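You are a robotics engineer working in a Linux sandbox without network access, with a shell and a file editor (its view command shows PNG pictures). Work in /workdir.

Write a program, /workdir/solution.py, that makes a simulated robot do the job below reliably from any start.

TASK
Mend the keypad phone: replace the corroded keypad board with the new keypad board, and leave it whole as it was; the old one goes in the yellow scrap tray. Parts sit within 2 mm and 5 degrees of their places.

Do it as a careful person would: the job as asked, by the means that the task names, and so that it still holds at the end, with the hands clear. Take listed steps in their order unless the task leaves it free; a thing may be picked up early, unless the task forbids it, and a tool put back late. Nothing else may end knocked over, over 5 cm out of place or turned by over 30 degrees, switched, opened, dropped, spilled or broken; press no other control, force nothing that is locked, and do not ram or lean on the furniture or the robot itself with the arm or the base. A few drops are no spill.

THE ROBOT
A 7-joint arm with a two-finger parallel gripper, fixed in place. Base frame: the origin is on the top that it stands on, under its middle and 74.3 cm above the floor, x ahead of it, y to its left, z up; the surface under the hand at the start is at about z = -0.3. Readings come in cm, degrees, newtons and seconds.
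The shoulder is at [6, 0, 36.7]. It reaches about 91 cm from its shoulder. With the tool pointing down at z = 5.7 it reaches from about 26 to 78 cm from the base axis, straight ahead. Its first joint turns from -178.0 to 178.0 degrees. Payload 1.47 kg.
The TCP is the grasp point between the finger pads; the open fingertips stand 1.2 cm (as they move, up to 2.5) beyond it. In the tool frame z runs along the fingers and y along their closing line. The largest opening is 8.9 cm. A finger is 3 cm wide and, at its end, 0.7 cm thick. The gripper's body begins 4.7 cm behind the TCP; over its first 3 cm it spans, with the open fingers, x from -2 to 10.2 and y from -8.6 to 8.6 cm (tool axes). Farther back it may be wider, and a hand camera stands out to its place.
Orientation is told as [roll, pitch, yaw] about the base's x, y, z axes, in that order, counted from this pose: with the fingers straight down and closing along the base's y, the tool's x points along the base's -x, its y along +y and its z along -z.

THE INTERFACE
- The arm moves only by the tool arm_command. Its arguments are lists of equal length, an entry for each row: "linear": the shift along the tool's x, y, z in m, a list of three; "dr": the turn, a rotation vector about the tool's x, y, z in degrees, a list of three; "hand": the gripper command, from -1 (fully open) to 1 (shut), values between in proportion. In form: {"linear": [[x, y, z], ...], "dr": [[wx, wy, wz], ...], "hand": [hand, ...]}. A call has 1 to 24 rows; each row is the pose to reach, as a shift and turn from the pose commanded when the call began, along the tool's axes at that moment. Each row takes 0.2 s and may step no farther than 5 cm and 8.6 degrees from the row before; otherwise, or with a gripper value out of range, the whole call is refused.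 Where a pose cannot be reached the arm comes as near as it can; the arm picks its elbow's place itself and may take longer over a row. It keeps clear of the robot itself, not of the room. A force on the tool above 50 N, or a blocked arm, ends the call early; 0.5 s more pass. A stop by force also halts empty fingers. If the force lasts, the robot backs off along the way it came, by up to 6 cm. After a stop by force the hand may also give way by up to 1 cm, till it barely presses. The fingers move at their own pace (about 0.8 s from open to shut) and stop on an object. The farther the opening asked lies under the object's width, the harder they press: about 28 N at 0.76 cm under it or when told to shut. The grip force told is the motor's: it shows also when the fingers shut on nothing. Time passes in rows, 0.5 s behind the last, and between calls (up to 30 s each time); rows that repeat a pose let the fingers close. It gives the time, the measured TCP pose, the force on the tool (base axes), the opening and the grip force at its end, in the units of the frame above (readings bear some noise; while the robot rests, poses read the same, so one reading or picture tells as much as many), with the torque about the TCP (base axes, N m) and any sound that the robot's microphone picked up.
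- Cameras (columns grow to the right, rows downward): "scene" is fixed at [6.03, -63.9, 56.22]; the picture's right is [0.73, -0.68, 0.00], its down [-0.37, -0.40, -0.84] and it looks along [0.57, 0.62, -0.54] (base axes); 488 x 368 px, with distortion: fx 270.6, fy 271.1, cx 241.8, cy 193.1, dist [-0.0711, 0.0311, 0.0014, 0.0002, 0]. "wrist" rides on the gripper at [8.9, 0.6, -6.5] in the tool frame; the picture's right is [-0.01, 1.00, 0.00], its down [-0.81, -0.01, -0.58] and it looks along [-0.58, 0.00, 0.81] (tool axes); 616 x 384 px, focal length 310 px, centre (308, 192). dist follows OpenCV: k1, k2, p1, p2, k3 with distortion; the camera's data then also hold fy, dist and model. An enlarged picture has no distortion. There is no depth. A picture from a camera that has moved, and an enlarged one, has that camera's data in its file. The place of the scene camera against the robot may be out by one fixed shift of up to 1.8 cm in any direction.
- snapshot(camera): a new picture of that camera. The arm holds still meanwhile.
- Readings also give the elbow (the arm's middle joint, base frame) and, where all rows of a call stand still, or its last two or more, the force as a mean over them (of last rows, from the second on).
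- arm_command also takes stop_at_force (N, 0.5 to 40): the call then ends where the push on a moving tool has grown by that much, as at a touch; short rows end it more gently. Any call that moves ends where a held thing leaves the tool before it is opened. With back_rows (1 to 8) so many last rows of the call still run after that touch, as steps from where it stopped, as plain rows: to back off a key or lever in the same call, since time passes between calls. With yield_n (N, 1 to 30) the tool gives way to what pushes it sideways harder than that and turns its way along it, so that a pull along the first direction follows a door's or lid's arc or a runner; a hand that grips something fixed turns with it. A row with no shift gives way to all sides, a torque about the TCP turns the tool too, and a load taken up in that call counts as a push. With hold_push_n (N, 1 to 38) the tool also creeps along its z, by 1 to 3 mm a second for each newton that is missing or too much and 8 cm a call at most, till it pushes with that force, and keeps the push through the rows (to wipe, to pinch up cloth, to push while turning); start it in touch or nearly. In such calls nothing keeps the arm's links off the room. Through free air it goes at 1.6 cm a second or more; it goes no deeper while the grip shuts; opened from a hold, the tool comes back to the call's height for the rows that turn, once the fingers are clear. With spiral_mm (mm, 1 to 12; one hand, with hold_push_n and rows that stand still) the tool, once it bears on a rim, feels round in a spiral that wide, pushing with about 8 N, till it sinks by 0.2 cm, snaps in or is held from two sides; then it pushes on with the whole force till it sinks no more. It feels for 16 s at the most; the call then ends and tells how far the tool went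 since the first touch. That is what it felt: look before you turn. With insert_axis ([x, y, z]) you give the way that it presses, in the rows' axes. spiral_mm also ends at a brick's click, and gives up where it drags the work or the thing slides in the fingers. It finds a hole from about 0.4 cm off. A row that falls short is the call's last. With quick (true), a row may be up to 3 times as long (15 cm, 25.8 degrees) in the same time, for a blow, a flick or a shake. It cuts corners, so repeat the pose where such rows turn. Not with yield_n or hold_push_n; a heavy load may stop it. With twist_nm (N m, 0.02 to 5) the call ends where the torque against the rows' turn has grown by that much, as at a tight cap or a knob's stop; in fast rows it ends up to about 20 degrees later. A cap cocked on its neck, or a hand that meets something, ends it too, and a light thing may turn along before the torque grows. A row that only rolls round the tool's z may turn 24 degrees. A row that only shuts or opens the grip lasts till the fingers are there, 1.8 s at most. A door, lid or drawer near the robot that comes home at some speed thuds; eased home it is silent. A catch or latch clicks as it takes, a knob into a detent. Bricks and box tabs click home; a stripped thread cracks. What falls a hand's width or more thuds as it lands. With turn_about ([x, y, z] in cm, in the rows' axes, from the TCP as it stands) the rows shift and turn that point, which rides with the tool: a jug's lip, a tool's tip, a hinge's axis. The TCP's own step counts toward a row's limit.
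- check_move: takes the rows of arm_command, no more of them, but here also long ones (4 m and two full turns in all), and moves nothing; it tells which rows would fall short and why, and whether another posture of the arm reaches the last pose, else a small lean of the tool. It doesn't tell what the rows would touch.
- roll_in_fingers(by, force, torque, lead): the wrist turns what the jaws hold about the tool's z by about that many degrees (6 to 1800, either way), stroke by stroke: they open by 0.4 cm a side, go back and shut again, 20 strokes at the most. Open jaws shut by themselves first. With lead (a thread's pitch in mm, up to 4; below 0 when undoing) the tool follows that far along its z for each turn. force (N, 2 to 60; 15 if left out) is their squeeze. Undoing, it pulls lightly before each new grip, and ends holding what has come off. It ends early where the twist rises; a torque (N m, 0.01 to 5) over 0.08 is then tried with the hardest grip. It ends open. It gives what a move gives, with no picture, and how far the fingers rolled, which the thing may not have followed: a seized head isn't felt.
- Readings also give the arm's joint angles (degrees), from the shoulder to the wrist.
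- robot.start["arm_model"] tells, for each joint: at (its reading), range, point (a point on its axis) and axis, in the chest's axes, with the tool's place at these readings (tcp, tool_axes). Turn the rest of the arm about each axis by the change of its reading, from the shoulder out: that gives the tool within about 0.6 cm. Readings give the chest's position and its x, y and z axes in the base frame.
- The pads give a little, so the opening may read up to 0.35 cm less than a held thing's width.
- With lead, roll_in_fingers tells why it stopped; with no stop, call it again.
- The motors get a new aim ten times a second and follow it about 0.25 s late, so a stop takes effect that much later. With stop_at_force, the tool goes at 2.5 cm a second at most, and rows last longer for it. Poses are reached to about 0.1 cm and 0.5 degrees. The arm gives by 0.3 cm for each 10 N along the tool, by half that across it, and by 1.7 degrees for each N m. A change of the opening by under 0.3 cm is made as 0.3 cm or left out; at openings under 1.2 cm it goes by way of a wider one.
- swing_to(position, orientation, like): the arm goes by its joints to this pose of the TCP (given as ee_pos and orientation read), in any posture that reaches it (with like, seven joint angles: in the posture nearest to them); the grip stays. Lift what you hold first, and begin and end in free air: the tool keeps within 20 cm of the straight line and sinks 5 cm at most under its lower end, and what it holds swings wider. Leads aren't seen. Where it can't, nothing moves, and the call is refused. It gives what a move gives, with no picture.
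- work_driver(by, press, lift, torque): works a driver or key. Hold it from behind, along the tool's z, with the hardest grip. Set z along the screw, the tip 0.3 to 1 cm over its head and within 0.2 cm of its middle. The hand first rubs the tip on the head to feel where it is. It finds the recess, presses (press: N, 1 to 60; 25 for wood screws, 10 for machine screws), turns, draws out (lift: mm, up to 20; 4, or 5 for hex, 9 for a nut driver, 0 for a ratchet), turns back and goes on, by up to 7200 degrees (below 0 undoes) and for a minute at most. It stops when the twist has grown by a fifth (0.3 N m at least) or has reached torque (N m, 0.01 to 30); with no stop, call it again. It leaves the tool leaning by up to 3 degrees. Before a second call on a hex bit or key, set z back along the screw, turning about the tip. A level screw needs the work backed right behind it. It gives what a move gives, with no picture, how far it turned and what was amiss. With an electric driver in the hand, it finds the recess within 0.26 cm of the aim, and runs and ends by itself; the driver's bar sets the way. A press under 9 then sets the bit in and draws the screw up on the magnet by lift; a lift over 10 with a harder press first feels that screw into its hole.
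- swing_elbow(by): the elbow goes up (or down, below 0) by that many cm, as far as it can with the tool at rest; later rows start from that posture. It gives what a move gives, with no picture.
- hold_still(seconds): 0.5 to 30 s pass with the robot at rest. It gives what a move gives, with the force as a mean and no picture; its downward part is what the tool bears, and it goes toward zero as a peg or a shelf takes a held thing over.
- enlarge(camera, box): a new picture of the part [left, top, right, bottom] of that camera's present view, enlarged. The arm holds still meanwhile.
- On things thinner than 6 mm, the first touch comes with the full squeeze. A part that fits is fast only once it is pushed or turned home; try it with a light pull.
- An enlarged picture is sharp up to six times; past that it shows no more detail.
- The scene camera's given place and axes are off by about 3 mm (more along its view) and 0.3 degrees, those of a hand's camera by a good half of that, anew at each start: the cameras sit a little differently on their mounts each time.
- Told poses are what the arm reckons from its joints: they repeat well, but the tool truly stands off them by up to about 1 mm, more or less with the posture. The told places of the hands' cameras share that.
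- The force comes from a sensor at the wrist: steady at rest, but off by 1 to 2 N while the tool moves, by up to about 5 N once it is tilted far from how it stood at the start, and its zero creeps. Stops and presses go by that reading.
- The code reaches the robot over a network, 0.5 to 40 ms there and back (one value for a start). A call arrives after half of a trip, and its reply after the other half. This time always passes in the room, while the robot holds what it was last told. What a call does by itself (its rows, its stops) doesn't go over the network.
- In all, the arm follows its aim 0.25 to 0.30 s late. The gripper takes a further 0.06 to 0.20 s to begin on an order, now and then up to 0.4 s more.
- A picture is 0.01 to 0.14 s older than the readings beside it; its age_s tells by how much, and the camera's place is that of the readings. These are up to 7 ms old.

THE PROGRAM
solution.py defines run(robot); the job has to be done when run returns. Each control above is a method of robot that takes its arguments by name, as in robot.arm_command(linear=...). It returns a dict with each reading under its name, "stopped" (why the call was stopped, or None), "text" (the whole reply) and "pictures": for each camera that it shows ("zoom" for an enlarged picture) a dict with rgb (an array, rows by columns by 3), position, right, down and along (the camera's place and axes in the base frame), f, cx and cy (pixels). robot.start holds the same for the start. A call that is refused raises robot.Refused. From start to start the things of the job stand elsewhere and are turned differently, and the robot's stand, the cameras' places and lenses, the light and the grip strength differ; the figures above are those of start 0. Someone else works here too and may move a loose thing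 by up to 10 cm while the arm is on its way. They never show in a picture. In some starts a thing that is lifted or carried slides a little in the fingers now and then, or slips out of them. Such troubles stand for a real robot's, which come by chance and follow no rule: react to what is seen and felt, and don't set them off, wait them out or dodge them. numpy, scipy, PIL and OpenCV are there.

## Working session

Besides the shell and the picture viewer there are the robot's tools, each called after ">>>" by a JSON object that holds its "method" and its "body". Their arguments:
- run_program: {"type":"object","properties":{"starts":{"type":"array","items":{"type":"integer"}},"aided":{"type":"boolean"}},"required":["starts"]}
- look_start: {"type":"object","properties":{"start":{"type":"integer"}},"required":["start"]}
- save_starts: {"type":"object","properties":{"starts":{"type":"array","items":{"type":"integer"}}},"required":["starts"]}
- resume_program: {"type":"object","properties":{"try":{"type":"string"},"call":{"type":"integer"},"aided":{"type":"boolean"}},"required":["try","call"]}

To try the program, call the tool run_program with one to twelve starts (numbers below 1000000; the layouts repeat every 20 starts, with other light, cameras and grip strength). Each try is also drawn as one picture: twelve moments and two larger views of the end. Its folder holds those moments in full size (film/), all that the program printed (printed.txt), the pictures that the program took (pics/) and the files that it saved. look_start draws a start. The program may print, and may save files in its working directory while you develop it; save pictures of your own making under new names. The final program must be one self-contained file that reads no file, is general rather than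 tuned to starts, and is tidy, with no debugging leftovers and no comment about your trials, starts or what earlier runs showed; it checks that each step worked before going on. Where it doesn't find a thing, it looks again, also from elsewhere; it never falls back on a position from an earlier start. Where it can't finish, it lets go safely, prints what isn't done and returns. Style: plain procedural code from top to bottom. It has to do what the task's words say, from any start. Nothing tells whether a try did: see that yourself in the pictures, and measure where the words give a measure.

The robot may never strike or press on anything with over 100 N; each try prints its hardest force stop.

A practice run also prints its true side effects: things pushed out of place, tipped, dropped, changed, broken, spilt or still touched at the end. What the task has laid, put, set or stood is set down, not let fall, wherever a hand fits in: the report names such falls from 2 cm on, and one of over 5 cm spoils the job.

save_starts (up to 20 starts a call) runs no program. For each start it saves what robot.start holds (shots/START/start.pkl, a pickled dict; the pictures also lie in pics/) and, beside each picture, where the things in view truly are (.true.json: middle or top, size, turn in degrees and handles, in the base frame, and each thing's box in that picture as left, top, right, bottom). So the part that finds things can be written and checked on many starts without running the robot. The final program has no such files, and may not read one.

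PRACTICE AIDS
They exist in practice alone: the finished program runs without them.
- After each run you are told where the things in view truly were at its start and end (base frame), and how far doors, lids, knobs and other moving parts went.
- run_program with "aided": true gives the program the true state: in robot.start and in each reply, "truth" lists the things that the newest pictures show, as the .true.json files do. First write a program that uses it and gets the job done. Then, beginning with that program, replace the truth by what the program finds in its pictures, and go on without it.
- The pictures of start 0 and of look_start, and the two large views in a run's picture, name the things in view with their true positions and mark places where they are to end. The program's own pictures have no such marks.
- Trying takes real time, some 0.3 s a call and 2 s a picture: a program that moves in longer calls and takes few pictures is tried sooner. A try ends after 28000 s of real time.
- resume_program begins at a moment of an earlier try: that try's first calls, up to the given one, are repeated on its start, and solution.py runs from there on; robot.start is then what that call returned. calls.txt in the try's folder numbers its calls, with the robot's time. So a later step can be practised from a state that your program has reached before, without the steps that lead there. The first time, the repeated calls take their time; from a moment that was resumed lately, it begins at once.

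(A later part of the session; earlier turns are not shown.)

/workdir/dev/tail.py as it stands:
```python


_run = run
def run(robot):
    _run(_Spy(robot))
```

```bash
cd /workdir; cat src/h_handle* src/i_run*
```

```text
# ---------------------------------------------------------------- looking at parts

def parts_in(phone, scale):
    """The table of parts at the size that they have here, each at its seat in the phone."""
    parts = {}
    for name, part in PARTS.items():
        seat = phone @ pose(part["seat"][0] * scale, 0, part["seat"][1] * scale)
        parts[name] = dict(part, name=name, model=scaled(part["model"], scale), seat=seat, at=seat,
                           width=part["width"] * scale, size=np.multiply(part["size"], scale))
    return parts


def apart(part, frame, other):
    """How far the corners of a part lie apart at two poses, sideways and in height."""
    change = corners(relative(frame, other), part["size"]) - corners(pose(), part["size"])
    return np.hypot(change[:, 0], change[:, 1]).max(), np.abs(change[:, 2]).max()


def measure(views, part, guess, reach, bows=(0,)):
    """A part's pose near a guess, and its score. What the views cannot tell is kept as guessed."""
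    cell = 0.03 if part["size"][0] < 6 else 0.05
    spread = [1, 1, 1e-3 if len(views) == 1 else 0.5, 0.01, 0.01, 10]
    matches = []
    for model in (bowed(part["model"], bow) for bow in bows):
        for _, frame in search(views[-1], model, guess, reach, 8, cell, 2):
            matches.append((*fit(views, model, frame, spread), model))
    plain, plain_score, model = max(matches, key=lambda match: match[1])
    free, free_score = fit(views, model, plain, [1, 1, 0.5, 8, 8, 10])
    log('  measure', part['name'], len(views), P(relative(guess, plain))[:4], round(plain_score, 2), 'free', P(relative(guess, free)), round(free_score, 2), 'bow', round((model - part['model']).max(), 2)) #D
    differs = apart(part, plain, free)[1] > 0.1 or tilt(relative(plain, free)) > 4.5
    if differs and free_score > plain_score + (0.06 if part["size"][0] > 2 else 0.12):
        return free, free_score
    return plain, plain_score


def inspect(arm, part, guess):
    """Look closely, from three places, at where a part is thought to lie."""
    tag(part['name'].split()[-1] + '_insp') #D
    over = level(guess, max(guess[2, 3] + 5.5, arm["phone"][2, 3] + CRUISE)) @ facing(guess)
    inward = -np.sign(relative(arm["phone"], over)[1, 3] + 3)
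    aside = pose(*(5 * inward * arm["phone"][:3, 1])) @ over
    views = []
    for hand in (over, aside, over @ pose(x=4)):
        travel(arm, hand)
        views.append(look(arm, corners(guess, part["size"], 0.8)))
    return measure(views, part, level(guess), 0.8)


def glance(arm, part, guess, bows=(0,)):
    """A part's pose and score near a guess, as seen from where the hand is."""
    return measure([look(arm, corners(guess, part["size"], 0.8))], part, guess, 0.5, bows)


def in_hand(arm, part, held):
    """How a part sits between the jaws, given how it should; None if it is not there."""
    bows = np.arange(0, 0.31, 0.05) if part["soft"] else (0,)
    frame, score = glance(arm, part, hand_pose(arm["reading"]) @ held, bows)
    seen = relative(hand_pose(arm["reading"]), frame)
    yaw, pitch, _ = angles(seen)
    if score < part["seen"] or not jaws_fit(arm, part):
        return None
    return pose(seen[0, 3], 0, seen[2, 3], 180 * round(yaw / 180), pitch)


def locate(arm, part):
    """Bring a part's pose up to date."""
    frame, score = inspect(arm, part, part["at"])
    log('LOCATE', part['name'], P(relative(part['at'], frame)), round(score, 2)); show_truth(part['name'].split()[-1]) #D
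    if score < part["seen"]:
        raise RuntimeError(f"the {part['name']} was not found")
    if tilt(frame) < 1 and abs(frame[2, 3] - part["at"][2, 3]) < 0.15:
        frame[2, 3] = (frame[2, 3] + part["at"][2, 3]) / 2
    part["at"] = frame


# ---------------------------------------------------------------- moving parts

def jaws_fit(arm, part):
    """Whether the opening and the grip force are those of a hold on this part."""
    spare = arm["reading"]["finger_gap"] - part["width"]
    if part["soft"]:
        return -0.2 < spare < 0.08 and arm["reading"]["grasp_force"] < 8
    return abs(spare) < 0.1


def grip_pose(arm, part, turn):
    """Where the hand goes to grip a part as it lies, and whether that is a bite at its edges."""
    frame, seat = part["at"], part["seat"]
    seated = np.linalg.norm((frame - seat)[:3, 3]) < 1
    on_rest = abs(frame[2, 3] - arm["mat"]["at"][2, 3]) < 0.25 and tilt(frame) < 3
    grip = part["grips"][0 if seated else 1 if on_rest else 2]
    x, height, pitch = grip
    base = level(frame, seat[2, 3]) if seated and grip == BITE else frame
    corner = pose(-FINGER_WIDTH / 2 * np.sign(pitch), 0, tip_length(part["width"]))
    return base @ pose(x, 0, height, 0, pitch) @ corner @ turn, grip == BITE and tilt(frame) < 3


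def feel_top(arm, part, hand):
    """Set the depth of a bite by a touch on the part's top.

    The pads are rounded at their ends, so only their lower corners catch a thin part's edges.
    """
    set_gap(arm, 1.0)
    if not touch(arm, 1.8):
        return hand
    rest(arm)
    felt = arm["reading"]["ee_pos"][2] - tip_length(1.0) + tip_length(part["width"])
    log('   top', round(felt - hand[2, 3], 3)) #D
    glide(arm, raised(hand, 1.5), 0.4)
    return raised(hand, np.clip(felt - BITE_DEPTH - hand[2, 3], -0.12, 0.12))


def rehearse_grip(arm, wide, narrow):
    """The jaws stop in steps that shift with each full opening: find steps that suit a soft part."""
    for attempt in range(20):
        set_gap(arm, wide)
        set_gap(arm, narrow)
        if abs(arm["reading"]["finger_gap"] - narrow) < 0.018 + 0.001 * attempt:
            break
        set_gap(arm, FULL_GAP - 0.13 * attempt)
    log('  rehearsed', attempt, round(narrow, 3), arm["reading"]["finger_gap"]) #D


def let_go(arm, part):
    set_gap(arm, part["width"] + 0.45)
    glide(arm, raised(arm["aim"], 1.5), 0.4)


def lift_alone(arm):
    """Lift a part off the board's pins; tells whether the board and its display stayed down."""
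    display = arm["parts"]["display"]
    before, first_score = glance(arm, display, display["at"])
    for _ in range(2):
        glide(arm, raised(arm["aim"], 0.33), 0.1)
        after, score = glance(arm, display, before)
        if score < 0.7 * first_score or apart(display, before, after)[1] > 0.15:
            log('  BOARD CAME UP'); show_truth('keypad board') #D
            return False
    return True


def pick(arm, part, turn, attempt):
    """Grip a part and lift it clear; gives its pose in the hand, or None if that failed."""
    tag(part['name'].split()[-1] + '_pick') #D
    wide, narrow = part["width"] + part["room"], part["width"] - part["squeeze"]
    hand, bite = grip_pose(arm, part, turn)
    travel(arm, raised(hand, 1.5))
    if bite:
        hand = feel_top(arm, part, hand)
    hand = raised(hand, (0, -0.02, 0.02)[attempt % 3])
    if part["soft"]:
        rehearse_grip(arm, wide, narrow)
    set_gap(arm, wide)
    settle(arm, raised(hand, 1.0), 0.05, 0.1)
    if touch(arm, 0.9, 4.0):
        brief(arm, 'BLOCKED') #D
        glide(arm, raised(hand, 1.5), 0.4)
        return None
    settle(arm, hand, 0.025, 0.02, 0.25)
    log('   miss', P(relative(hand, hand_pose(arm['reading']))), arm['reading']['joint angles']) #D
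    set_gap(arm, narrow)
    brief(arm, f"grip {part['width'] - arm['reading']['finger_gap']:.3f} {arm['reading']['ee_pos'][2] - hand[2, 3]:.3f}") #D
    held = relative(hand_pose(arm["reading"]), part["at"])
    on_pins = part["soft"] and apart(part, part["seat"], part["at"])[0] < 1
    if jaws_fit(arm, part) and (not on_pins or lift_alone(arm)):
        glide(arm, raised(hand, 1.1), 0.2)
        held = in_hand(arm, part, held)
        brief(arm, 'up'); show_truth(part['name'].split()[-1]) #D
        if held is not None:
            return held
    log('  PICK FAILED') #D
    touch(arm, max(0, arm["aim"][2, 3] - hand[2, 3]), 1.5)
    let_go(arm, part)
    return None


def put(arm, part, held, target, snug):
    """Set a held part down and let it go. In a snug seat, feel about until it goes all the way."""
    tag(part['name'].split()[-1] + '_put') #D
    hover = part["depth"] + 0.15
    part["at"] = target
    for shift in FEELS:
        travel(arm, raised(target @ np.linalg.inv(held), hover + 0.4), 1.5)
        seen = in_hand(arm, part, held)
        held = held if seen is None else seen
        if seen is None: log('  LOST'); show_truth(part['name'].split()[-1]) #D
        settle(arm, raised(target @ pose(*shift) @ np.linalg.inv(held), hover), 0.02 if snug else 0.1)
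        log('   hover', P(relative(target, hand_pose(arm['reading']) @ held)), arm['reading']['joint angles']) #D
        touch(arm, hover + part["sink"], 1.5)
        brief(arm, 'down') #D
        rest(arm)
        height = relative(target, hand_pose(arm["reading"]) @ held)[2, 3]
        log('   at', P(relative(target, hand_pose(arm["reading"]) @ held))) #D
        if seen is None or not snug or height < part["depth"] / 2:
            break
    let_go(arm, part)


def transfer(arm, name, target, tolerance):
    """Move a part to a pose, trying again until it is seen to lie there."""
    part = arm["parts"][name]
    checkpoint(arm, name) #D
    locate(arm, part)
    for attempt in range(TRIES):
        held = pick(arm, part, facing(part["at"], target), attempt)
        if held is not None:
            put(arm, part, held, target, tolerance < 0.55)
        locate(arm, part)
        log('TRANSFER', name, attempt, P(relative(target, part["at"]))) #D
        if max(apart(part, target, part["at"])) < tolerance and tilt(part["at"]) < 3:
            return
    raise RuntimeError(f"the {name} could not be put in its place")


# ---------------------------------------------------------------- the job

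def press_shell(arm):
    """Press the shell, harder each time, until it stands as low as it did at the start."""
    for force in (12, 20, 28, 35, 40, 40):
        over_shell(arm)
        touch(arm, 2.2, 2.0)
        touch(arm, 2.2, force)
        brief(arm, 'press') #D
        glide(arm, raised(arm["aim"], 2.5), 0.4)
        proud = feel_shell(arm) - arm["phone"][2, 3]
        log('SHELL', force, proud) #D
        if proud < 0.06:
            return
    raise RuntimeError("the front shell did not snap shut")


def mend(arm):
    find_phone(arm)
    phone, scale = arm["phone"], arm["scale"]
    parts = arm["parts"] = parts_in(phone, scale)
    shell, board = parts["front shell"], parts["new board"]
    mat, mat_edges = find_mat(arm)
    arm["mat"] = {"at": mat}
    stretch = np.r_[extent(mat_edges)[:2] / extent(mat_model())[:2], 1]
    tray, _ = hunt(arm, "scrap tray", [scaled(tray_model(), scale)], raised(phone, -2.1 * scale), 90, 0.78)
    board["at"], _ = hunt(arm, "new board", [board["model"]], raised(phone, -scale), 180, 0.68)

    for name in ["front shell"] + ON_BOARD[::-1]:
        transfer(arm, name, mat @ pose(*(parts[name]["rest"] * stretch)), 0.6)
        mat = arm["mat"]["at"] = level(mat, shell["at"][2, 3])
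    transfer(arm, "old board", raised(tray, 0.4) @ facing(tray) @ facing(phone), 2.5)
    transfer(arm, "new board", board["seat"], 0.15)
    for name in ON_BOARD:
        transfer(arm, name, board["at"] @ relative(board["seat"], parts[name]["seat"]), 0.15)
        if name != "keymat":
            locate(arm, board)
    transfer(arm, "front shell", phone, 0.5)
    checkpoint(arm, 'press') #D
    press_shell(arm)
    locate(arm, shell)


def run(robot):
    arm = connect(robot)
    try:
        mend(arm)
        print("The phone is mended and the corroded board is in the scrap tray.")
    except RuntimeError as problem:
        print(f"Not done: {problem}.")
    glide(arm, raised(arm["aim"], 15))
```

```bash
cd /workdir; cat src/e_vision*; cat dev/m.py
```

```text
# ---------------------------------------------------------------- matching models to pictures

def project(view, points):
    local = apply(np.linalg.inv(view["camera"]), points)
    return view["centre"] + view["f"] * local[..., :2] / np.maximum(local[..., 2:], 0.5)


def camera_pose(picture):
    frame = pose(*picture["position"])
    axes = np.c_[picture["right"], picture["down"], picture["along"]]
    frame[:3, :3] = Rotation.from_matrix(axes).as_matrix()
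    return frame


def make_view(picture, hand, gap, mount):
    """A picture with its camera's pose and a mask of what the fingers leave free."""
    rgb = np.asarray(picture["rgb"], np.float32)
    view = {"rgb": rgb, "smooth": cv2.GaussianBlur(rgb, (0, 0), 0.8),
            "camera": hand @ mount, "hand": hand, "f": picture["f"],
            "centre": np.array([picture["cx"], picture["cy"]]) - 0.5,
            "free": np.ones(rgb.shape[:2], np.float32)}
    tip = -tip_length(gap)
    for side in (-1, 1):
        for thick, low in ((0.8, tip - 0.05), (1.5, tip + 1.4), (4.0, tip + 3.0)):
            corners = [(x, side * (gap / 2 + y), z) for x in (-1.7, 1.7)
                       for y in (-0.04, thick) for z in (low, 4.0)]
            hull = cv2.convexHull(project(view, apply(hand, corners)).astype(np.int32))
            cv2.fillConvexPoly(view["free"], hull, 0.0)
    view["free"][[0, 1, -2, -1], :] = view["free"][:, [0, 1, -2, -1]] = 0
    return view


def sample(image, pixels):
    pixels = pixels.astype(np.float32)
    return cv2.remap(image, pixels[..., 0], pixels[..., 1], cv2.INTER_LINEAR)


def plan_view(view, frame, half, cell):
    """The picture laid into a pose's x-y plane, rows along y, and where it is valid."""
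    ticks = np.arange(-int(half / cell), int(half / cell) + 1) * cell
    x, y = np.meshgrid(ticks, ticks)
    pixels = project(view, apply(frame, np.stack([x, y, 0 * x], -1)))
    per_cell = cell * view["f"] / np.linalg.norm(view["camera"][:3, 3] - frame[:3, 3])
    image = cv2.GaussianBlur(view["rgb"], (0, 0), max(0.5, 0.35 * per_cell))
    return sample(image, pixels), sample(view["free"], pixels) > 0.99


def seen_edges(model, frame, view):
    """A model's edge points as this view shows them, and which of them are in sight."""
    eye = apply(np.linalg.inv(frame), view["camera"][:3, 3])
    points = model[:, :3].copy()
    towards = eye - points
    facing = (towards[:, :2] * model[:, 3:5]).sum(1) / np.abs(towards[:, 2])
    points[:, 2] -= np.where(facing > 0, model[:, 6], 0.0)
    return points, facing * np.sign(model[:, 7]) < np.abs(model[:, 7])


def search(view, model, guess, reach, swing, cell, count=1):
    """The best matches of a model in the plane of a guess, within a reach and a turn."""
    top = np.median(model[:, 2])
    radius = np.hypot(model[:, 0], model[:, 1]).max() + 0.5
    rim = int(radius / cell) + 1
    plane = guess @ pose(z=top)
    image, valid = plan_view(view, plane, (rim + int(reach / cell) + 1.5) * cell, cell)
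    image = cv2.GaussianBlur(image, (0, 0), 0.8)
    valid = cv2.erode(valid.astype(np.uint8), np.ones((5, 5), np.uint8)).astype(np.float32)
    gx, gy = (cv2.Sobel(image, cv2.CV_32F, a, 1 - a) / 8 for a in (1, 0))
    bx, by = (cv2.Sobel(image.max(2), cv2.CV_32F, a, 1 - a) / 8 for a in (1, 0))
    xx, yy, xy = (gx * gx).mean(2), (gy * gy).mean(2), (gx * gy).mean(2)
    signed = valid / np.sqrt(bx * bx + by * by + FAINT_EDGE ** 2)
    either = valid / (xx + yy + FAINT_EDGE ** 2)
    field = np.dstack([bx * signed, by * signed, (xx - yy) * either, 2 * xy * either])
    eye = apply(np.linalg.inv(plane), view["camera"][:3, 3])
    steps = int(np.ceil(swing / min(6.0, np.degrees(1.5 * cell / radius))))
    found = []
    for yaw in np.linspace(-swing, swing, 2 * steps + 1):
        turn = pose(yaw=yaw)
        points, shown = seen_edges(model, guess @ turn, view)
        points = apply(turn, points[shown] - [0, 0, top])
        flat = eye[:2] + (points[:, :2] - eye[:2]) * eye[2] / (eye[2] - points[:, 2:])
        col, row = np.clip(np.round(flat / cell).astype(int) + rim, 0, 2 * rim).T
        nx, ny = (model[shown, 3:5] @ turn[:2, :2].T).T
        sign = model[shown, 5]
        marks = np.c_[-sign * nx, -sign * ny, (sign == 0) * (nx * nx - ny * ny),
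                      (sign == 0) * 2 * nx * ny, np.ones(len(sign))]
        stamp = np.zeros((2 * rim + 1, 2 * rim + 1, 5), np.float32)
        np.add.at(stamp, (row, col), marks)
        in_sight = cv2.matchTemplate(valid, stamp[..., 4].copy(), cv2.TM_CCORR)
        score = cv2.matchTemplate(field, stamp[..., :4].copy(), cv2.TM_CCORR)
        score /= np.maximum(in_sight, 0.6 * len(sign))
        for _ in range(count):
            _, best, _, (u, v) = cv2.minMaxLoc(score)
            middle = (len(score) - 1) / 2
            found.append((best, guess @ pose((u - middle) * cell, (v - middle) * cell, 0, yaw)))
            cv2.circle(score, (u, v), 5, -1.0, -1)
    matches = []
    for best, frame in sorted(found, key=lambda match: -match[0]):
        apart = (offset(other, frame) for _, other in matches)
        if all(np.hypot(*step[:2]) + abs(step[5]) * radius > 6 * cell for step in apart):
            matches.append((best, frame))
            if len(matches) == count:
                break
    return matches


def edge_errors(view, model, frame, window):
    """Look across each model edge, by up to a window, for the edge in the picture.

    Gives the model points in sight, how far off each is (cm, across the line of sight), how
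    that changes as the point moves (base axes), and how clear its edge is (0 to 1).
    """
    points, shown = seen_edges(model, frame, view)
    world = apply(frame, points)
    pixels = project(view, world)
    shown &= sample(view["free"], pixels[None])[0] > 0.99
    if not shown.any():
        return np.zeros((0, 3)), np.zeros(0), np.zeros((0, 3)), np.zeros(0)
    model, points, world, pixels = model[shown], points[shown], world[shown], pixels[shown]
    slopes = np.stack([project(view, world + 1e-3 * axis) - pixels for axis in np.eye(3)], 2) * 1e3
    outward = np.einsum("nij,nj->ni", slopes, model[:, 3:5] @ frame[:3, :2].T)
    along = np.einsum("nij,nj->ni", slopes, (model[:, [4, 3]] * [-1, 1]) @ frame[:3, :2].T)
    along /= np.linalg.norm(along, axis=1, keepdims=True)
    across = along[:, ::-1] * [1, -1]
    across *= np.sign((across * outward).sum(1, keepdims=True))
    per_cm = view["f"] / np.linalg.norm(world.mean(0) - view["camera"][:3, 3])
    half = max(2.0, window * per_cm)
    ticks = np.arange(-int(2 * half) - 3, int(2 * half) + 4) / 2
    lines = pixels[:, None] + ticks[:, None] * across[:, None]
    profile = np.mean([sample(view["smooth"], lines + shift * along[:, None])
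                       for shift in np.linspace(-0.03, 0.03, 3) * per_cm], 0)
    change = profile[:, :-2] - profile[:, 2:]
    darker = profile[:, :-2].max(2) - profile[:, 2:].max(2)
    strength = np.sqrt((change ** 2).mean(2)) * (darker * model[:, 5:6] >= 0)
    before, middle, after = strength[:, :-2], strength[:, 1:-1], strength[:, 2:]
    ticks = ticks[2:-2]
    peaks = (middle > before) & (middle >= after) & (sample(view["free"], lines)[:, 2:-2] > 0.99)
    best = np.argmax(peaks * np.sqrt(middle) * np.exp(-0.7 * (ticks / half) ** 2), 1)
    at = np.arange(len(best)), best
    bend = np.minimum(before[at] - 2 * middle[at] + after[at], -1e-6)
    error = ticks[best] + np.clip(0.25 * (before[at] - after[at]) / bend, -0.25, 0.25)
    clear = peaks[at] * np.clip(middle[at] / FAINT_EDGE - 0.4, 0, 1)
    return points, error / per_cm, np.einsum("ni,nij->nj", across, slopes) / per_cm, clear


def pose_slopes(points, slopes, frame):
    local = slopes @ frame[:3, :3]
    return np.c_[local, np.cross(points, local)]


def robust_step(slopes, errors, clear, window, drift, spread):
    """Least squares that discounts stray edges and holds on to a prior."""
    step = np.zeros(len(spread))
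    for width in np.array([1.0, 0.6, 0.4, 0.3]) * window:
        weight = clear / (1 + ((errors - slopes @ step) / width) ** 2) ** 2 / window ** 2
        normal = slopes.T @ (slopes * weight[:, None]) + np.diag(spread ** -2.0)
        step = np.linalg.solve(normal, slopes.T @ (weight * errors) - drift / spread ** 2)
    return step


def fit(views, model, start, spread, window=0.15):
    """Refine a pose on one or more views; the score is the share of edges that are found."""
    spread = np.r_[spread[:3], np.radians(spread[3:])]
    frame = start
    for width in np.geomspace(window, TIGHT, 6):
        parts = [edge_errors(view, model, frame, width) for view in views]
        points, errors, slopes, clear = map(np.concatenate, zip(*parts))
        slopes = pose_slopes(points, slopes, frame)
        step = robust_step(slopes, errors, clear, width, offset(start, frame), spread)
        frame = frame @ nudge(step)
    due = sum(seen_edges(model, frame, view)[1].sum() for view in views)
    hits = clear * np.exp(-((errors - slopes @ step) / (0.6 * TIGHT)) ** 2)
    return frame, hits.sum() / max(len(hits), 0.4 * due)


def calibrate(views, model, frame, scale, mount):
    """Solve for a thing's pose and size together with the camera's pose on the hand."""
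    spread = np.array([5, 5, 5, 0.003, 0.003, 1, 0.2, 0.3, 0.3, 0.3, 0.006, 0.006, 0.006])
    correction = np.eye(4)
    own = [view["found"] for view in views]
    for width in np.geomspace(0.2, TIGHT, 8):
        rows = []
        for view, first in zip(views, own):
            view["camera"] = view["hand"] @ mount @ correction
            seen = frame if first is None else first
            points, errors, slopes, clear = edge_errors(view, scaled(model, scale), seen, width)
            world = apply(frame, points)
            errors = errors + ((apply(seen, points) - world) * slopes).sum(1)
            in_camera = apply(np.linalg.inv(view["camera"]), world)
            growth = (slopes * (world - frame[:3, 3])).sum(1) / scale
            rows.append((np.c_[pose_slopes(points, slopes, frame), growth,
                               -pose_slopes(in_camera, slopes, view["camera"])], errors, clear))
        drift = np.r_[offset(level(frame), frame), scale - 1, offset(np.eye(4), correction)]
        width = width if own[0] is None else 0.6
        step = robust_step(*map(np.concatenate, zip(*rows)), width, drift, spread)
        frame, scale, correction = frame @ nudge(step), scale + step[6], correction @ nudge(step[7:])
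        own = [None] * len(views)
    return frame, scale, mount @ correction

_transfer = transfer
def transfer(arm, name, target, tolerance):
    if name == 'dome sheet':
        checkpoint(arm, 'exp'); experiment(arm); raise RuntimeError('over')
    _transfer(arm, name, target, tolerance)
PARTS['keymat']['squeeze'] = .1

def experiment(arm):
    rng = np.random.default_rng(int(arm['scale']*1e6))
    part = arm['parts']['dome sheet']; tag('exp')
    seat = part['seat']; W = part['width']
    turn = min(pose(), pose(yaw=180), key=lambda t: abs(wrist_angle(seat @ t)))
    def state():
        look(arm, corners(seat, part['size'], 1.5))
        T = _N['truth']; D = T['white dome sheet']; Bo = T['corroded keypad board']
        return (np.r_[D['foot_top_z'], Bo['foot_top_z'][0] + .12] - seat[2,3]).round(1), D['tilt'], Bo['tilt']
    locate(arm, part); last = 0
    for k in range(24):
        pitch = (72, 60)[k // 6 % 2]
        sq = rng.choice([.05, .08, .11]); depth = rng.uniform(.06, .14); c = np.cos(np.radians(pitch))
        hand = seat @ pose(0, 0, .1) @ turn @ pose(pitch=pitch) @ pose(-1.5, 0, tip_length(W))
        wide, narrow = W + .6, W - sq
        if pitch != last:
            if not last: travel(arm, raised(seat @ turn, 8))
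            ok = glide(arm, raised(hand, 5)); brief(arm, f'EXP lean {ok}'); log(arm['reading']['joint angles'], arm['reading']['elbow'])
            if not last: arm['robot'].snapshot(camera='scene')
            glide(arm, raised(hand, 1.0)); set_gap(arm, 1.0); d = []
            for _ in range(2):
                touch(arm, 1.5); rest(arm)
                d.append(arm["reading"]["ee_pos"][2] - (tip_length(1.0) - tip_length(W)) * c - hand[2, 3])
                glide(arm, raised(hand, 1.0), 0.4)
            log('EXP top', np.round(d, 3)); dtop = np.mean(d); last = pitch
        hand = raised(hand, dtop - depth)
        rehearse_grip(arm, wide, narrow); free = arm['reading']['finger_gap']
        set_gap(arm, wide); settle(arm, raised(hand, 1.0), 0.05, 0.1)
        if touch(arm, 0.9, 4.0): log('EXP BLOCKED'); glide(arm, raised(hand, 1.5), .4); continue
        F0 = arm['reading']['ft_force'][2]
        settle(arm, hand, .025, .05, .3); miss = P(relative(level(hand), hand_pose(arm['reading'])))
        set_gap(arm, narrow); r1 = arm['reading']; s1 = s2 = ''
        if r1['grasp_force'] < 8:
            glide(arm, raised(hand, .3), .1); s1 = state()
            if s1[0][1] > .25 and s1[0][2] < .15 and s1[2] < 1:
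                glide(arm, raised(hand, 1.1), .1); arm['robot'].hold_still(seconds=8); s2 = state()
                settle(arm, raised(hand, .6), .02, .03, .3)
            touch(arm, arm['aim'][2, 3] - hand[2, 3] - .05, 2)
        let_go(arm, part); s3 = state()
        log('EXP', pitch, round(W - free, 3), round(depth - miss[2], 3), round(miss[1], 3), '|', round(W - r1['finger_gap'], 3), r1['grasp_force'], round(depth - r1['ee_pos'][2] + hand[2, 3], 3), round(r1['ft_force'][2] - F0, 1), '|', *s1, '|', *s2, '|', *s3)
        if s3[0][0] < -.6: break
```

```bash
cd /workdir; cat src/d_shapes*; cat dev/wrap.py; cat dev/build.py; cat dev/L; ls runs | tail -30; ls runs/038_start4 | head -30
```

```text
# ---------------------------------------------------------------- edge models

def outline(x, y, z, length, width, corner=0.0, sign=0, wall=0.0, limit=99.0, pitch=0.16):
    """Points round a level, rounded rectangle: x, y, z, outward normal, sign, wall, limit.

    sign is 1 where the inside is brighter, -1 where it is darker and 0 where that varies. Where
    a side faces the camera, its foot, a wall's height lower, is the edge that shows. An edge is
    hidden if its side faces the camera by a slope over limit (away from it, for a limit below 0).
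    """
    rows = []
    half = np.array([length, width]) / 2
    for quarter, normal in enumerate(np.array([(1, 0), (0, 1), (-1, 0), (0, -1)])):
        along = normal[::-1] * [-1, 1]
        straight = abs(along @ half) - max(corner, 0.05)
        count = int(round(2 * straight / pitch))
        for index in range(count):
            shift = straight * ((2 * index + 1) / count - 1)
            rows.append(np.r_[normal * half + along * shift, normal])
        count = int(round(np.pi / 2 * corner / pitch))
        for index in range(count):
            angle = np.pi / 2 * (quarter + (index + 0.5) / count)
            out = np.array([np.cos(angle), np.sin(angle)])
            rows.append(np.r_[(normal + along) * (half - corner) + corner * out, out])
    return np.array([(x + px, y + py, z, nx, ny, sign, wall, limit) for px, py, nx, ny in rows])


def disc(x, y, z, radius, sign):
    return outline(x, y, z, 2 * radius, 2 * radius, radius, sign)


def scaled(model, scale, across=None):
    return model * [scale, across or scale, scale, 1, 1, 1, scale, 1]


def bowed(model, rise):
    """The model arched across its width, as a soft part is in the jaws."""
    arch = rise * np.cos(np.pi / 2 * model[:, 1] / model[:, 1].max())
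    return model + np.outer(arch, [0, 0, 1, 0, 0, 0, 0, 0])


def key_grid(x):
    return [(x + 0.8 * row, 1.1 * column) for row in range(-2, 3) for column in (-1, 0, 1)]


def shell_model():
    return np.vstack([outline(0, 0, 0.93, 11.2, 4.7, 0.53), outline(-2.2, 0, 0.95, 3.38, 2.98),
                      outline(-4.65, 0, 0.95, 0.16, 1.19), outline(2.94, 0, 0.95, 4.07, 3.36)])


def keymat_model():
    base = outline(0, 0, 0.14, 4.6, 3.8, 0.06, wall=0.09)
    return np.vstack([outline(x, y, 0.45, 0.748, 1.04, 0.06, 1, limit=0.12)
                      for x, y in key_grid(0.2)] + [base[base[:, 0] < 2.0]])


def dome_model():
    return np.vstack([disc(x, y, 0.11, 0.25, 0) for x, y in key_grid(0.2)]
                     + [outline(0, 0, 0.08, 4.6, 3.81, 0, 1, wall=0.04)])


def display_model():
    return np.vstack([outline(-0.2, 0, 0.35, 3.4, 3.0, 0, -1), outline(1.86, 0, 0.35, 0.49, 1.8),
                      outline(0, 0, 0.33, 4.21, 3.4, 0.1, limit=0.01)])


def earpiece_model():
    return np.vstack([outline(0, 0, 0.35, 0.365, 1.0, 0.07, 1, pitch=0.08),
                      outline(0, 0, 0.32, 0.7, 1.41, 0.13, -1, wall=0.28, pitch=0.08)])


def board_model():
    brackets = outline(-2.0, 0, 0.32, 4.42, 3.65, 0, 1, wall=0.2)
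    at_corners = (np.abs(brackets[:, 0] + 2.0) > 1.66) & (np.abs(brackets[:, 1]) > 1.27)
    return np.vstack([outline(0, 0, 0.1, 10.38, 4.0, 0.2, wall=0.03), brackets[at_corners],
                      outline(-4.64, 0, 0.265, 0.87, 1.61, 0, 1, wall=0.14)])


def contacts_model():
    return np.vstack([disc(x, y, 0.12, 0.265, 1) for x, y in key_grid(2.95)])


def mat_model():
    pads = [outline(x, -0.33, 0, 3.32, 2.78, 0.5, 1) for x in (-3.75, 3.75)]
    bars = [outline(x, 7.7, 0, 0.77, 5.42, 0.1, 1) for x in (-3.75, 3.75)]
    return np.vstack(pads + bars + [outline(-2.76, -7.95, 0, 3.14, 2.39, 0.5, 1),
                                    outline(3.95, -7.95, 0, 0.45, 1.1, 0, 1)])


def tray_model():
    return np.vstack([outline(0, 0, 2.15, 13.9, 8.46, 0.8, wall=1.9),
                      outline(0, 0, 2.2, 13.4, 7.9, 0.6, pitch=0.4)])


# ================================================================ development wrapper
import pickle as _pickle
np.set_printoptions(precision=3, suppress=True, linewidth=170)
_N = {'n': 0, 'tag': 'x', 'calls': 0, 'truth': {}}
def P(f): return np.r_[f[:3, 3], angles(f)]
def tag(t): _N['tag'] = t
def log(*a):
    with open('log.txt', 'a') as f: print(f"[{_N['calls']}|{_N['n']}]", *a, file=f)
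def brief(arm, t=''):
    r = arm['reading']
    extra = [l[:50] for l in r['text'].split('\n') if l.split(':')[0] not in ('t','ee_pos','orientation','ft_force','torque','finger_gap','grasp_force','joint angles','elbow','chest position','chest axes',"joints allow a turn about the tool's z of", 'mean force', 'stops so far')]
    log(t, r['ee_pos'], r['orientation'], 'F', r['ft_force'], 'gap', r['finger_gap'], 'grip', r['grasp_force'], extra)
_make_view = make_view
def make_view(picture, hand, gap, mount):
    _N['n'] += 1
    _pickle.dump(dict(picture=picture, hand=hand, gap=gap, mount=mount, truth=dict(_N['truth']), call=_N['calls']), open(f"{_N['n']:03d}_{_N['tag']}.pkl", 'wb'))
    return _make_view(picture, hand, gap, mount)
class _Spy:
    def __init__(self, robot):
        self._r = robot; self._note(robot.start)
    def _note(self, r):
        if isinstance(r, dict) and r.get('truth'):
            t = r['truth']; t = t.get('things', t) if isinstance(t, dict) else t
            _N['truth'].update({x['name']: x for x in t})
    def __getattr__(self, k):
        v = getattr(self._r, k)
        if k in ('start', 'Refused'): return v
        def call(**kw):
            r = v(**kw); _N['calls'] += 1; self._note(r); return r
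        return call
def true_pose(name):
    t = _N['truth'][name]; return t
def show_truth(*words):
    for k, t in _N['truth'].items():
        if any(w in k for w in words) and 'mat' not in k.split() and 'speaker' not in k: log('   TRUE', *t.values())
def checkpoint(arm, name):
    _pickle.dump({**{k: v for k, v in arm.items() if k not in ('robot', 'lens', 'reading', 'parts')}, '_at': {k: p.get('at') for k, p in arm.get('parts', {}).items()}, '_calls': _N['calls']}, open(f"state_{name.replace(' ','_')}_{_N['calls']}.st", 'wb'))
def restore(robot):
    _N['calls'] = _STATE['_calls']
    robot.start['pictures'] = robot.snapshot(camera='wrist')['pictures']
    arm = connect(robot); arm.update(_STATE); arm['parts'] = parts_in(arm['phone'], arm['scale'])
    for k, f in _STATE['_at'].items(): arm['parts'][k]['at'] = f
    return arm
"""build.py final | dev | exp [state.pkl]   (exp appends dev/m.py; state is embedded as _STATE)"""
import sys,glob,re,base64
mode=sys.argv[1]
src=''.join(open(f).read() for f in sorted(glob.glob('/workdir/src/*.py')))
if mode=='final':
    src=''.join(l for l in src.splitlines(True) if not l.rstrip().endswith('#D'))
else:
    src+=open('/workdir/dev/wrap.py').read()
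    if len(sys.argv)>2: src+=f"\nimport base64\n_STATE=_pickle.loads(base64.b64decode({base64.b64encode(open(sys.argv[2],'rb').read())!r}))\n"
    if mode=='exp': src+=open('/workdir/dev/m.py').read()
    src+=open('/workdir/dev/tail.py').read()
compile(src,'solution.py','exec')
open('/workdir/solution.py','w').write(src)
#!/bin/bash
# L RUN [grep pattern]
sed 's/stopped in row.*asked.*/STOP/; s/  */ /g; s/\[ /[/g; s/ \]/]/g; s/\([ \[-]\)0\./\1./g' /workdir/runs/$1/log.txt | cut -c1-170 | grep -E "${2:-.}"
033_start7
034_start16
034_start3
034_start4
034_start7
035_start0
035_start1
035_start12
035_start15
035_start16
035_start2
035_start3
035_start4
035_start5
035_start6
035_start8
035_start9
036_start0
036_start12
036_start15
036_start16
036_start3
036_start4
036_start7
036_start9
037_start0
038_start0
038_start12
038_start16
038_start4
001_x.pkl
002_x.pkl
003_x.pkl
004_x.pkl
005_x.pkl
006_x.pkl
007_x.pkl
008_x.pkl
009_x.pkl
010_x.pkl
011_x.pkl
012_x.pkl
013_x.pkl
014_x.pkl
015_x.pkl
016_x.pkl
017_x.pkl
018_x.pkl
019_shell_insp.pkl
020_shell_insp.pkl
021_shell_insp.pkl
022_shell_pick.pkl
023_shell_put.pkl
024_shell_insp.pkl
025_shell_insp.pkl
026_shell_insp.pkl
027_keymat_insp.pkl
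028_keymat_insp.pkl
029_keymat_insp.pkl
030_keymat_pick.pkl
```

View /workdir/start0/pics/000_wrist.png

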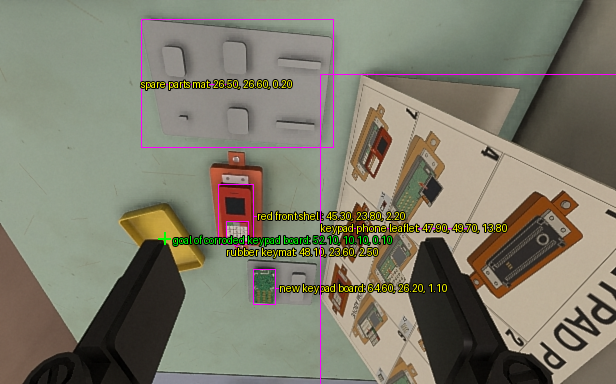

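```bash
cd /workdir; for r in 0 4 12 16; do echo == $r; bash dev/L 038_start$r 'EXP (60|72)' | sed 's/^\[[0-9|]*\] EXP //' | awk '{print}' | sort -k1,1 -k2,2 | grep '^60' ; done; cat dev/tail.py; bash dev/L 029_start7 ' (up|grip .*) \[' | cut -c1-120 | head -40
```

```text
== 0
60 .053 .072 -.017 | .053 .3 .072 .2 | [.3 .5 .1] 0 0 | [.1 .2 .1] 0 0 | [.1 .2 .1] 0 0
60 .053 .082 -.016 | .053 .0 .092 -.1 | [.1 .2 .1] 0 0 | | [.1 .2 .1] 0 0
60 .053 .102 -.024 | .053 .0 .102 -.1 | [.3 .6 .1] 0 0 | [1.2 1.4 .1] 0 0 | [.1 .2 .1] 0 0
60 .053 .102 .024 | .053 .3 .102 .3 | [.3 .5 .1] 0 0 | [1.2 1.4 .1] 0 0 | [.1 .2 .1] 0 0
60 .053 .142 .006 | -.017 .7 .132 .5 | [.3 .6 .] 2 2 | | [.1 .2 .1] 0 0
60 .083 .092 -.014 | .083 .3 .102 .2 | [.1 .2 .1] 0 0 | | [.1 .2 .1] 0 0
60 .083 .102 -.025 | .083 .3 .102 .4 | [.3 .6 .1] 0 0 | [1.1 1.4 .1] 0 0 | [.1 .2 .1] 0 0
60 .083 .132 -.004 | .123 .0 .122 2.6 | [.3 1.1 .1] 5 0 | [1.1 1.9 .1] 5 0 | [.1 .2 .1] 0 0
60 .083 .142 -.013 | .053 .3 .112 .2 | [.4 .9 .1] 3 0 | [1.1 1.7 .1] 3 0 | [.1 .2 .1] 0 0
60 .123 .092 .002 | .123 .6 .092 .1 | [.4 .8 .1] 0 0 | [1.1 1.6 .1] 0 0 | [.1 .2 .1] 0 0
60 .123 .102 -.024 | .123 .7 .092 1.4 | [.4 1.2 .] 6 5 | | [.1 .6 .1] 5 0
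60 .123 .102 .023 | .123 .2 .062 .5 | [.5 1.2 .1] 5 0 | [1.2 1.9 .1] 5 0 | [.1 .2 .1] 0 0
== 4
60 .069 .074 -.006 | .019 .5 .074 -.1 | [.3 .9 -.] 5 0 | [1.1 1.7 -.] 5 0 | [-. .1 -.] 0 0
60 .069 .084 .014 | .069 .4 .074 .1 | [-. .5 -.] 6 0 | [-. .1 -.] 0 0 | [-. .1 -.] 0 0
60 .069 .109 .004 | .019 1.1 .099 .2 | [.3 .7 -.] 0 0 | [1.1 1.5 -.] 0 0 | [-. .1 -.] 0 0
60 .069 .114 -.026 | -.051 .0 .164 .3 | [-. .5 -.] 5 0 | [-. .5 -.] 5 0 | [-. .5 -.] 5 0
60 .069 .119 -.005 | .019 1.2 .119 .2 | [.4 .9 -.] 5 0 | [1.2 1.8 -.] 5 0 | [-. .1 -.] 0 0
60 .069 .119 -.016 | .019 .4 .099 .1 | [.2 .5 -.] 0 0 | [1.1 1.4 -.] 0 0 | [-. .1 -.] 0 0
60 .069 .129 .004 | .669 .1 .069 .5 | [.3 1. -.] 6 0 | [1.1 1.9 -.] 6 0 | [-. .4 -.] 5 0
60 .099 .059 .025 | .099 .2 .059 .0 | [-. .1 -.] 0 0 | | [-. .1 -.] 0 0
60 .099 .069 -.025 | .099 .1 .079 -.3 | [.2 .7 -.] 0 0 | [1.1 1.5 -.] 0 0 | [-. .1 -.] 0 0
60 .099 .074 .014 | .099 .0 .074 .1 | [-. .1 -.] 0 0 | | [-. .1 -.] 0 0
60 .099 .114 .014 | .099 .0 .114 .2 | [.3 .7 -.] 0 0 | [1.1 1.5 -.] 0 0 | [-. .1 -.] 0 0
60 .099 .124 .014 | .069 .7 .114 .7 | [.3 .8 -.] 1 0 | [1.1 1.6 -.] 1 0 | [-. .1 -.] 0 0
== 12
60 -2.86 .046 .007 | .11 .1 .066 2.7 | [-. .1 .] 0 0 | | [-. .1 .] 0 0
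60 -2.86 .096 .013 | .14 .1 .106 .1 | [.3 .8 .] 0 0 | [1.1 1.5 .] 0 0 | [-. .2 .] 0 0
60 .05 .046 .007 | .02 .3 .046 -.1 | [-. .1 .] 0 0 | | [-. .1 .] 0 0
60 .05 .086 -.022 | .05 .2 .086 .2 | [.4 .6 .] 0 0 | [1.2 1.4 .] 0 0 | [-. .2 .] 0 0
60 .05 .116 -.008 | .02 .4 .106 .2 | [.3 .5 .] 0 0 | [1.1 1.4 .] 0 0 | [-. .1 .] 0 0
60 .05 .136 .007 | .05 .5 .106 .3 | [.4 .8 .] 1 0 | [1.1 1.6 .] 1 0 | [-. .1 .] 0 0
60 .05 .136 .007 | .75 6.3 .066 2.8 | [.3 1. .] 6 7 | | [-. .2 .] 0 0
60 .05 .156 -.015 | -.17 5.3 .216 .0 | [.4 .5 .3] 0 0 | | [-. .2 .] 0 0
60 .11 .076 .007 | .11 .3 .076 -.1 | [.4 .8 .] 0 0 | [1.1 1.6 .] 0 0 | [-. .2 .] 0 0
60 .11 .086 -.008 | .05 .6 .086 .5 | [.3 .7 .] 0 0 | [1.1 1.5 .] 0 0 | [-. .2 .] 0 0
60 .11 .126 -.008 | .11 .1 .116 .2 | [.3 .7 .] 0 0 | [1.1 1.5 .] 0 0 | [-. .2 .] 0 0
60 .11 .126 -.015 | .11 .6 .106 .8 | [.4 1.1 .] 6 0 | [1.1 1.8 .] 6 0 | [-. .2 .] 0 0
== 16
60 -2.73 .082 .008 | .09 .0 .082 .0 | [.3 .6 -.] 0 0 | [1. 1.4 -.] 0 0 | [-.1 .1 -.] 0 0
60 .02 .112 -.005 | .02 .1 .112 .7 | [-.1 . -.] 0 0 | | [-.1 . -.] 0 0
60 .09 .052 -.021 | .09 .1 .052 .0 | [-.1 . -.] 0 0 | | [-.1 . -.] 0 0
60 .09 .062 -.014 | .09 .3 .072 -.2 | [.3 .6 -.] 0 0 | [1. 1.3 -.] 0 0 | [-.1 .1 -.] 0 0
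60 .09 .062 -.021 | .09 .2 .062 -.5 | [.3 1. -.] 5 0 | [1. 1.7 -.] 4 0 | [-.1 . -.] 0 0
60 .09 .062 .001 | .09 .1 .062 .1 | [-.1 . -.] 0 0 | | [-.1 . -.] 0 0
60 .09 .072 .007 | .09 .3 .082 .2 | [.3 .6 -.] 0 0 | [1.1 1.5 -.] 0 0 | [-.1 . -.] 0 0
60 .09 .102 .008 | .09 .0 .102 -.2 | [.2 .6 -.] 0 0 | [1. 1.3 -.] 0 0 | [-.1 . -.] 0 0
60 .09 .112 -.02 | .02 .8 .102 .4 | [.2 .5 -.] 1 2 | | [-.1 .1 -.] 0 0
60 .12 .092 .015 | .12 .3 .072 -.4 | [.3 .7 -.] 0 0 | [1. 1.4 -.] 0 0 | [-.1 .1 -.] 0 0
60 .12 .092 .021 | .09 .9 .082 .7 | [. 1.8 -.] 17 5 | | [-.1 .4 -.] 4 0
60 .12 .142 -.006 | .12 1.2 .112 1.5 | [.3 1. -.] 4 6 | | [-.1 .1 -.] 0 0


_run = run
def run(robot):
    _run(_Spy(robot))
[40|11] felt [51.43, 12.51, 5.23] [.0, .0, -131.4] F [.1, -.1, .2] gap 3.46 grip .2 []
[86|24] grip [50.97, 11.98, 4.25] [-.1, -.2, -131.9] F [-.2, .0, .4] gap 4.92 grip 24.3 []
[89|25] up [50.96, 12.0, 5.77] [-.1, -.2, -132.0] F [-.2, -.1, .0] gap 4.92 grip 24.1 []
[96|26] down [70.07, 20.44, 3.27] [-.1, -.2, -131.5] F [-.4, -.3, .8] gap 4.92 grip 23.7 ['stopped in row 15: the force 
[125|32] grip [48.92, 9.69, 5.0] [.0, -.1, -131.5] F [.2, .0, .6] gap 3.37 grip .7 []
[136|36] up [48.88, 9.66, 6.45] [.0, -.1, -131.5] F [-.3, -.1, -.1] gap 3.37 grip 1.1 []
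[143|37] down [66.14, 28.11, 3.48] [.0, -.1, -131.5] F [-.1, .2, .8] gap 3.37 grip .4 ['stopped in row 6: the force on t
[898|103] grip [49.03, 9.73, 4.69] [.0, .1, -131.4] F [.0, -.4, 2.1] gap 3.96 grip .1 ['stops so far: 2, the hardest at 
[909|107] up [48.98, 9.69, 5.98] [.1, .1, -131.4] F [.6, .1, .6] gap 3.96 grip .0 ['stops so far: 2, the hardest at 103 
[936|110] grip [49.06, 9.84, 4.61] [.1, .0, -131.7] F [2.0, -.2, 3.3] gap 3.89 grip .0 ['stops so far: 2, the hardest at
[947|114] up [49.02, 9.81, 5.99] [.0, -.1, -131.7] F [.6, -.1, .4] gap 3.89 grip .1 ['stops so far: 2, the hardest at 10
[982|117] grip [49.06, 9.75, 4.63] [-.3, .1, -131.8] F [1.5, -.7, 2.8] gap 3.96 grip .3 ['stops so far: 2, the hardest a
[1022|122] grip [49.07, 9.75, 4.66] [-.4, -2.1, -131.6] F [.8, .4, 2.3] gap 3.96 grip .5 ['stops so far: 2, the hardest 
[1033|126] up [49.07, 9.73, 6.15] [-.4, -2.2, -131.6] F [.5, .0, .2] gap 3.93 grip .1 ['stops so far: 2, the hardest at 
[1059|129] grip [48.99, 9.76, 4.6] [.2, .0, -131.6] F [.8, -.2, 3.1] gap 3.96 grip .1 ['stops so far: 2, the hardest at 
[1070|133] up [48.96, 9.76, 5.88] [.0, -.1, -131.6] F [.5, .0, .5] gap 3.93 grip .1 ['stops so far: 2, the hardest at 10
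[1100|136] grip [48.89, 9.72, 4.5] [-.3, -.2, -131.3] F [.7, -.2, .1] gap 3.96 grip .0 ['stops so far: 2, the hardest at
[1111|140] up [48.86, 9.7, 5.99] [-.3, -.2, -131.3] F [.4, -.2, .4] gap 3.96 grip .0 ['stops so far: 2, the hardest at 1
[1144|143] grip [49.1, 9.8, 4.58] [-.2, .1, -131.6] F [.6, .1, 2.1] gap 3.96 grip .3 ['stops so far: 2, the hardest at 1
[1155|147] up [49.08, 9.76, 6.0] [-.2, .1, -131.6] F [.2, -.2, .4] gap 3.93 grip .2 ['stops so far: 2, the hardest at 10
[1162|148] down [61.62, 23.15, 3.09] [-.2, .1, -131.6] F [.3, -.2, .4] gap 3.93 grip .1 ['stops so far: 2, the hardest a
[1190|154] grip [52.38, 13.54, 4.75] [-.2, .1, -131.6] F [.4, -.2, .6] gap 3.56 grip 18.1 ['stops so far: 2, the hardest
[1201|158] up [52.39, 13.51, 6.22] [-.2, .1, -131.6] F [.5, -.2, .2] gap 3.56 grip 18.6 ['stops so far: 2, the hardest a
[1208|159] down [59.97, 32.68, 3.37] [-.2, .1, -131.6] F [.5, -.4, .7] gap 3.56 grip 18.5 ['stops so far: 2, the hardest
[1239|165] grip [53.81, 15.12, 5.21] [-.1, -10.9, -131.2] F [.5, -.4, .5] gap 2.31 grip .1 ['stops so far: 2, the hardes
[1250|169] up [53.81, 15.12, 6.64] [-.1, -10.9, -131.2] F [.6, -.5, .5] gap 1.32 grip .1 ['stops so far: 2, the hardest 
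[1286|172] grip [53.75, 15.15, 5.23] [.1, -10.9, -131.3] F [.6, -.6, .6] gap 1.35 grip .8 ['stops so far: 2, the hardest
[1297|176] up [53.73, 15.12, 6.67] [.1, -10.9, -131.2] F [.7, -.4, .4] gap 1.32 grip .1 ['stops so far: 2, the hardest a
[1322|179] grip [53.69, 15.14, 5.18] [.0, -11.1, -131.3] F [.9, -.8, .8] gap 1.45 grip 3.5 ['stops so far: 2, the hardes
[1333|183] up [53.68, 15.12, 6.67] [.0, -11.1, -131.3] F [.7, -.7, .6] gap 1.45 grip 3.5 ['stops so far: 2, the hardest 
[1339|184] down [59.54, 27.66, 3.04] [.0, -11.1, -131.3] F [.8, -.1, 1.5] gap 1.45 grip 3.1 ['stops so far: 2, the harde
[1368|190] grip [50.93, 11.95, 4.31] [.0, .0, -131.5] F [.6, -.6, .3] gap 4.16 grip 17.5 ['stops so far: 2, the hardest 
[1371|191] up [50.91, 11.94, 5.84] [.0, .0, -131.5] F [.7, -.5, .3] gap 4.16 grip 18.7 ['stops so far: 2, the hardest at
[1378|192] down [34.4, 14.95, 2.39] [-.1, .0, -180.0] F [.5, -.3, .3] gap 4.16 grip 18.3 ['stops so far: 2, the hardest 
[1426|198] grip [39.92, -6.32, 2.94] [.0, .0, -126.6] F [.3, -.7, .6] gap 4.16 grip 18.4 ['stops so far: 2, the hardest 
[1429|199] up [39.93, -6.31, 4.42] [.0, .0, -126.6] F [.5, -.7, .5] gap 4.16 grip 18.4 ['stops so far: 2, the hardest at
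[1445|200] down [50.98, 11.93, 4.3] [.1, .0, -131.6] F [.9, -.5, .7] gap 4.16 grip 18.5 ['stops so far: 2, the hardest a
[1494|209] grip [59.46, 27.65, 3.02] [-.1, -10.9, -132.6] F [.6, -.9, .2] gap 1.45 grip 2.8 ['stops so far: 2, the harde
[1497|210] up [59.45, 27.64, 4.47] [.0, -10.9, -132.6] F [.3, -.6, .5] gap 1.29 grip .1 ['stops so far: 2, the hardest a
[1523|213] grip [59.58, 27.75, 2.98] [-.1, -10.9, -131.9] F [.4, -.7, .7] gap 1.45 grip 28.2 ['stops so far: 2, the hard
```

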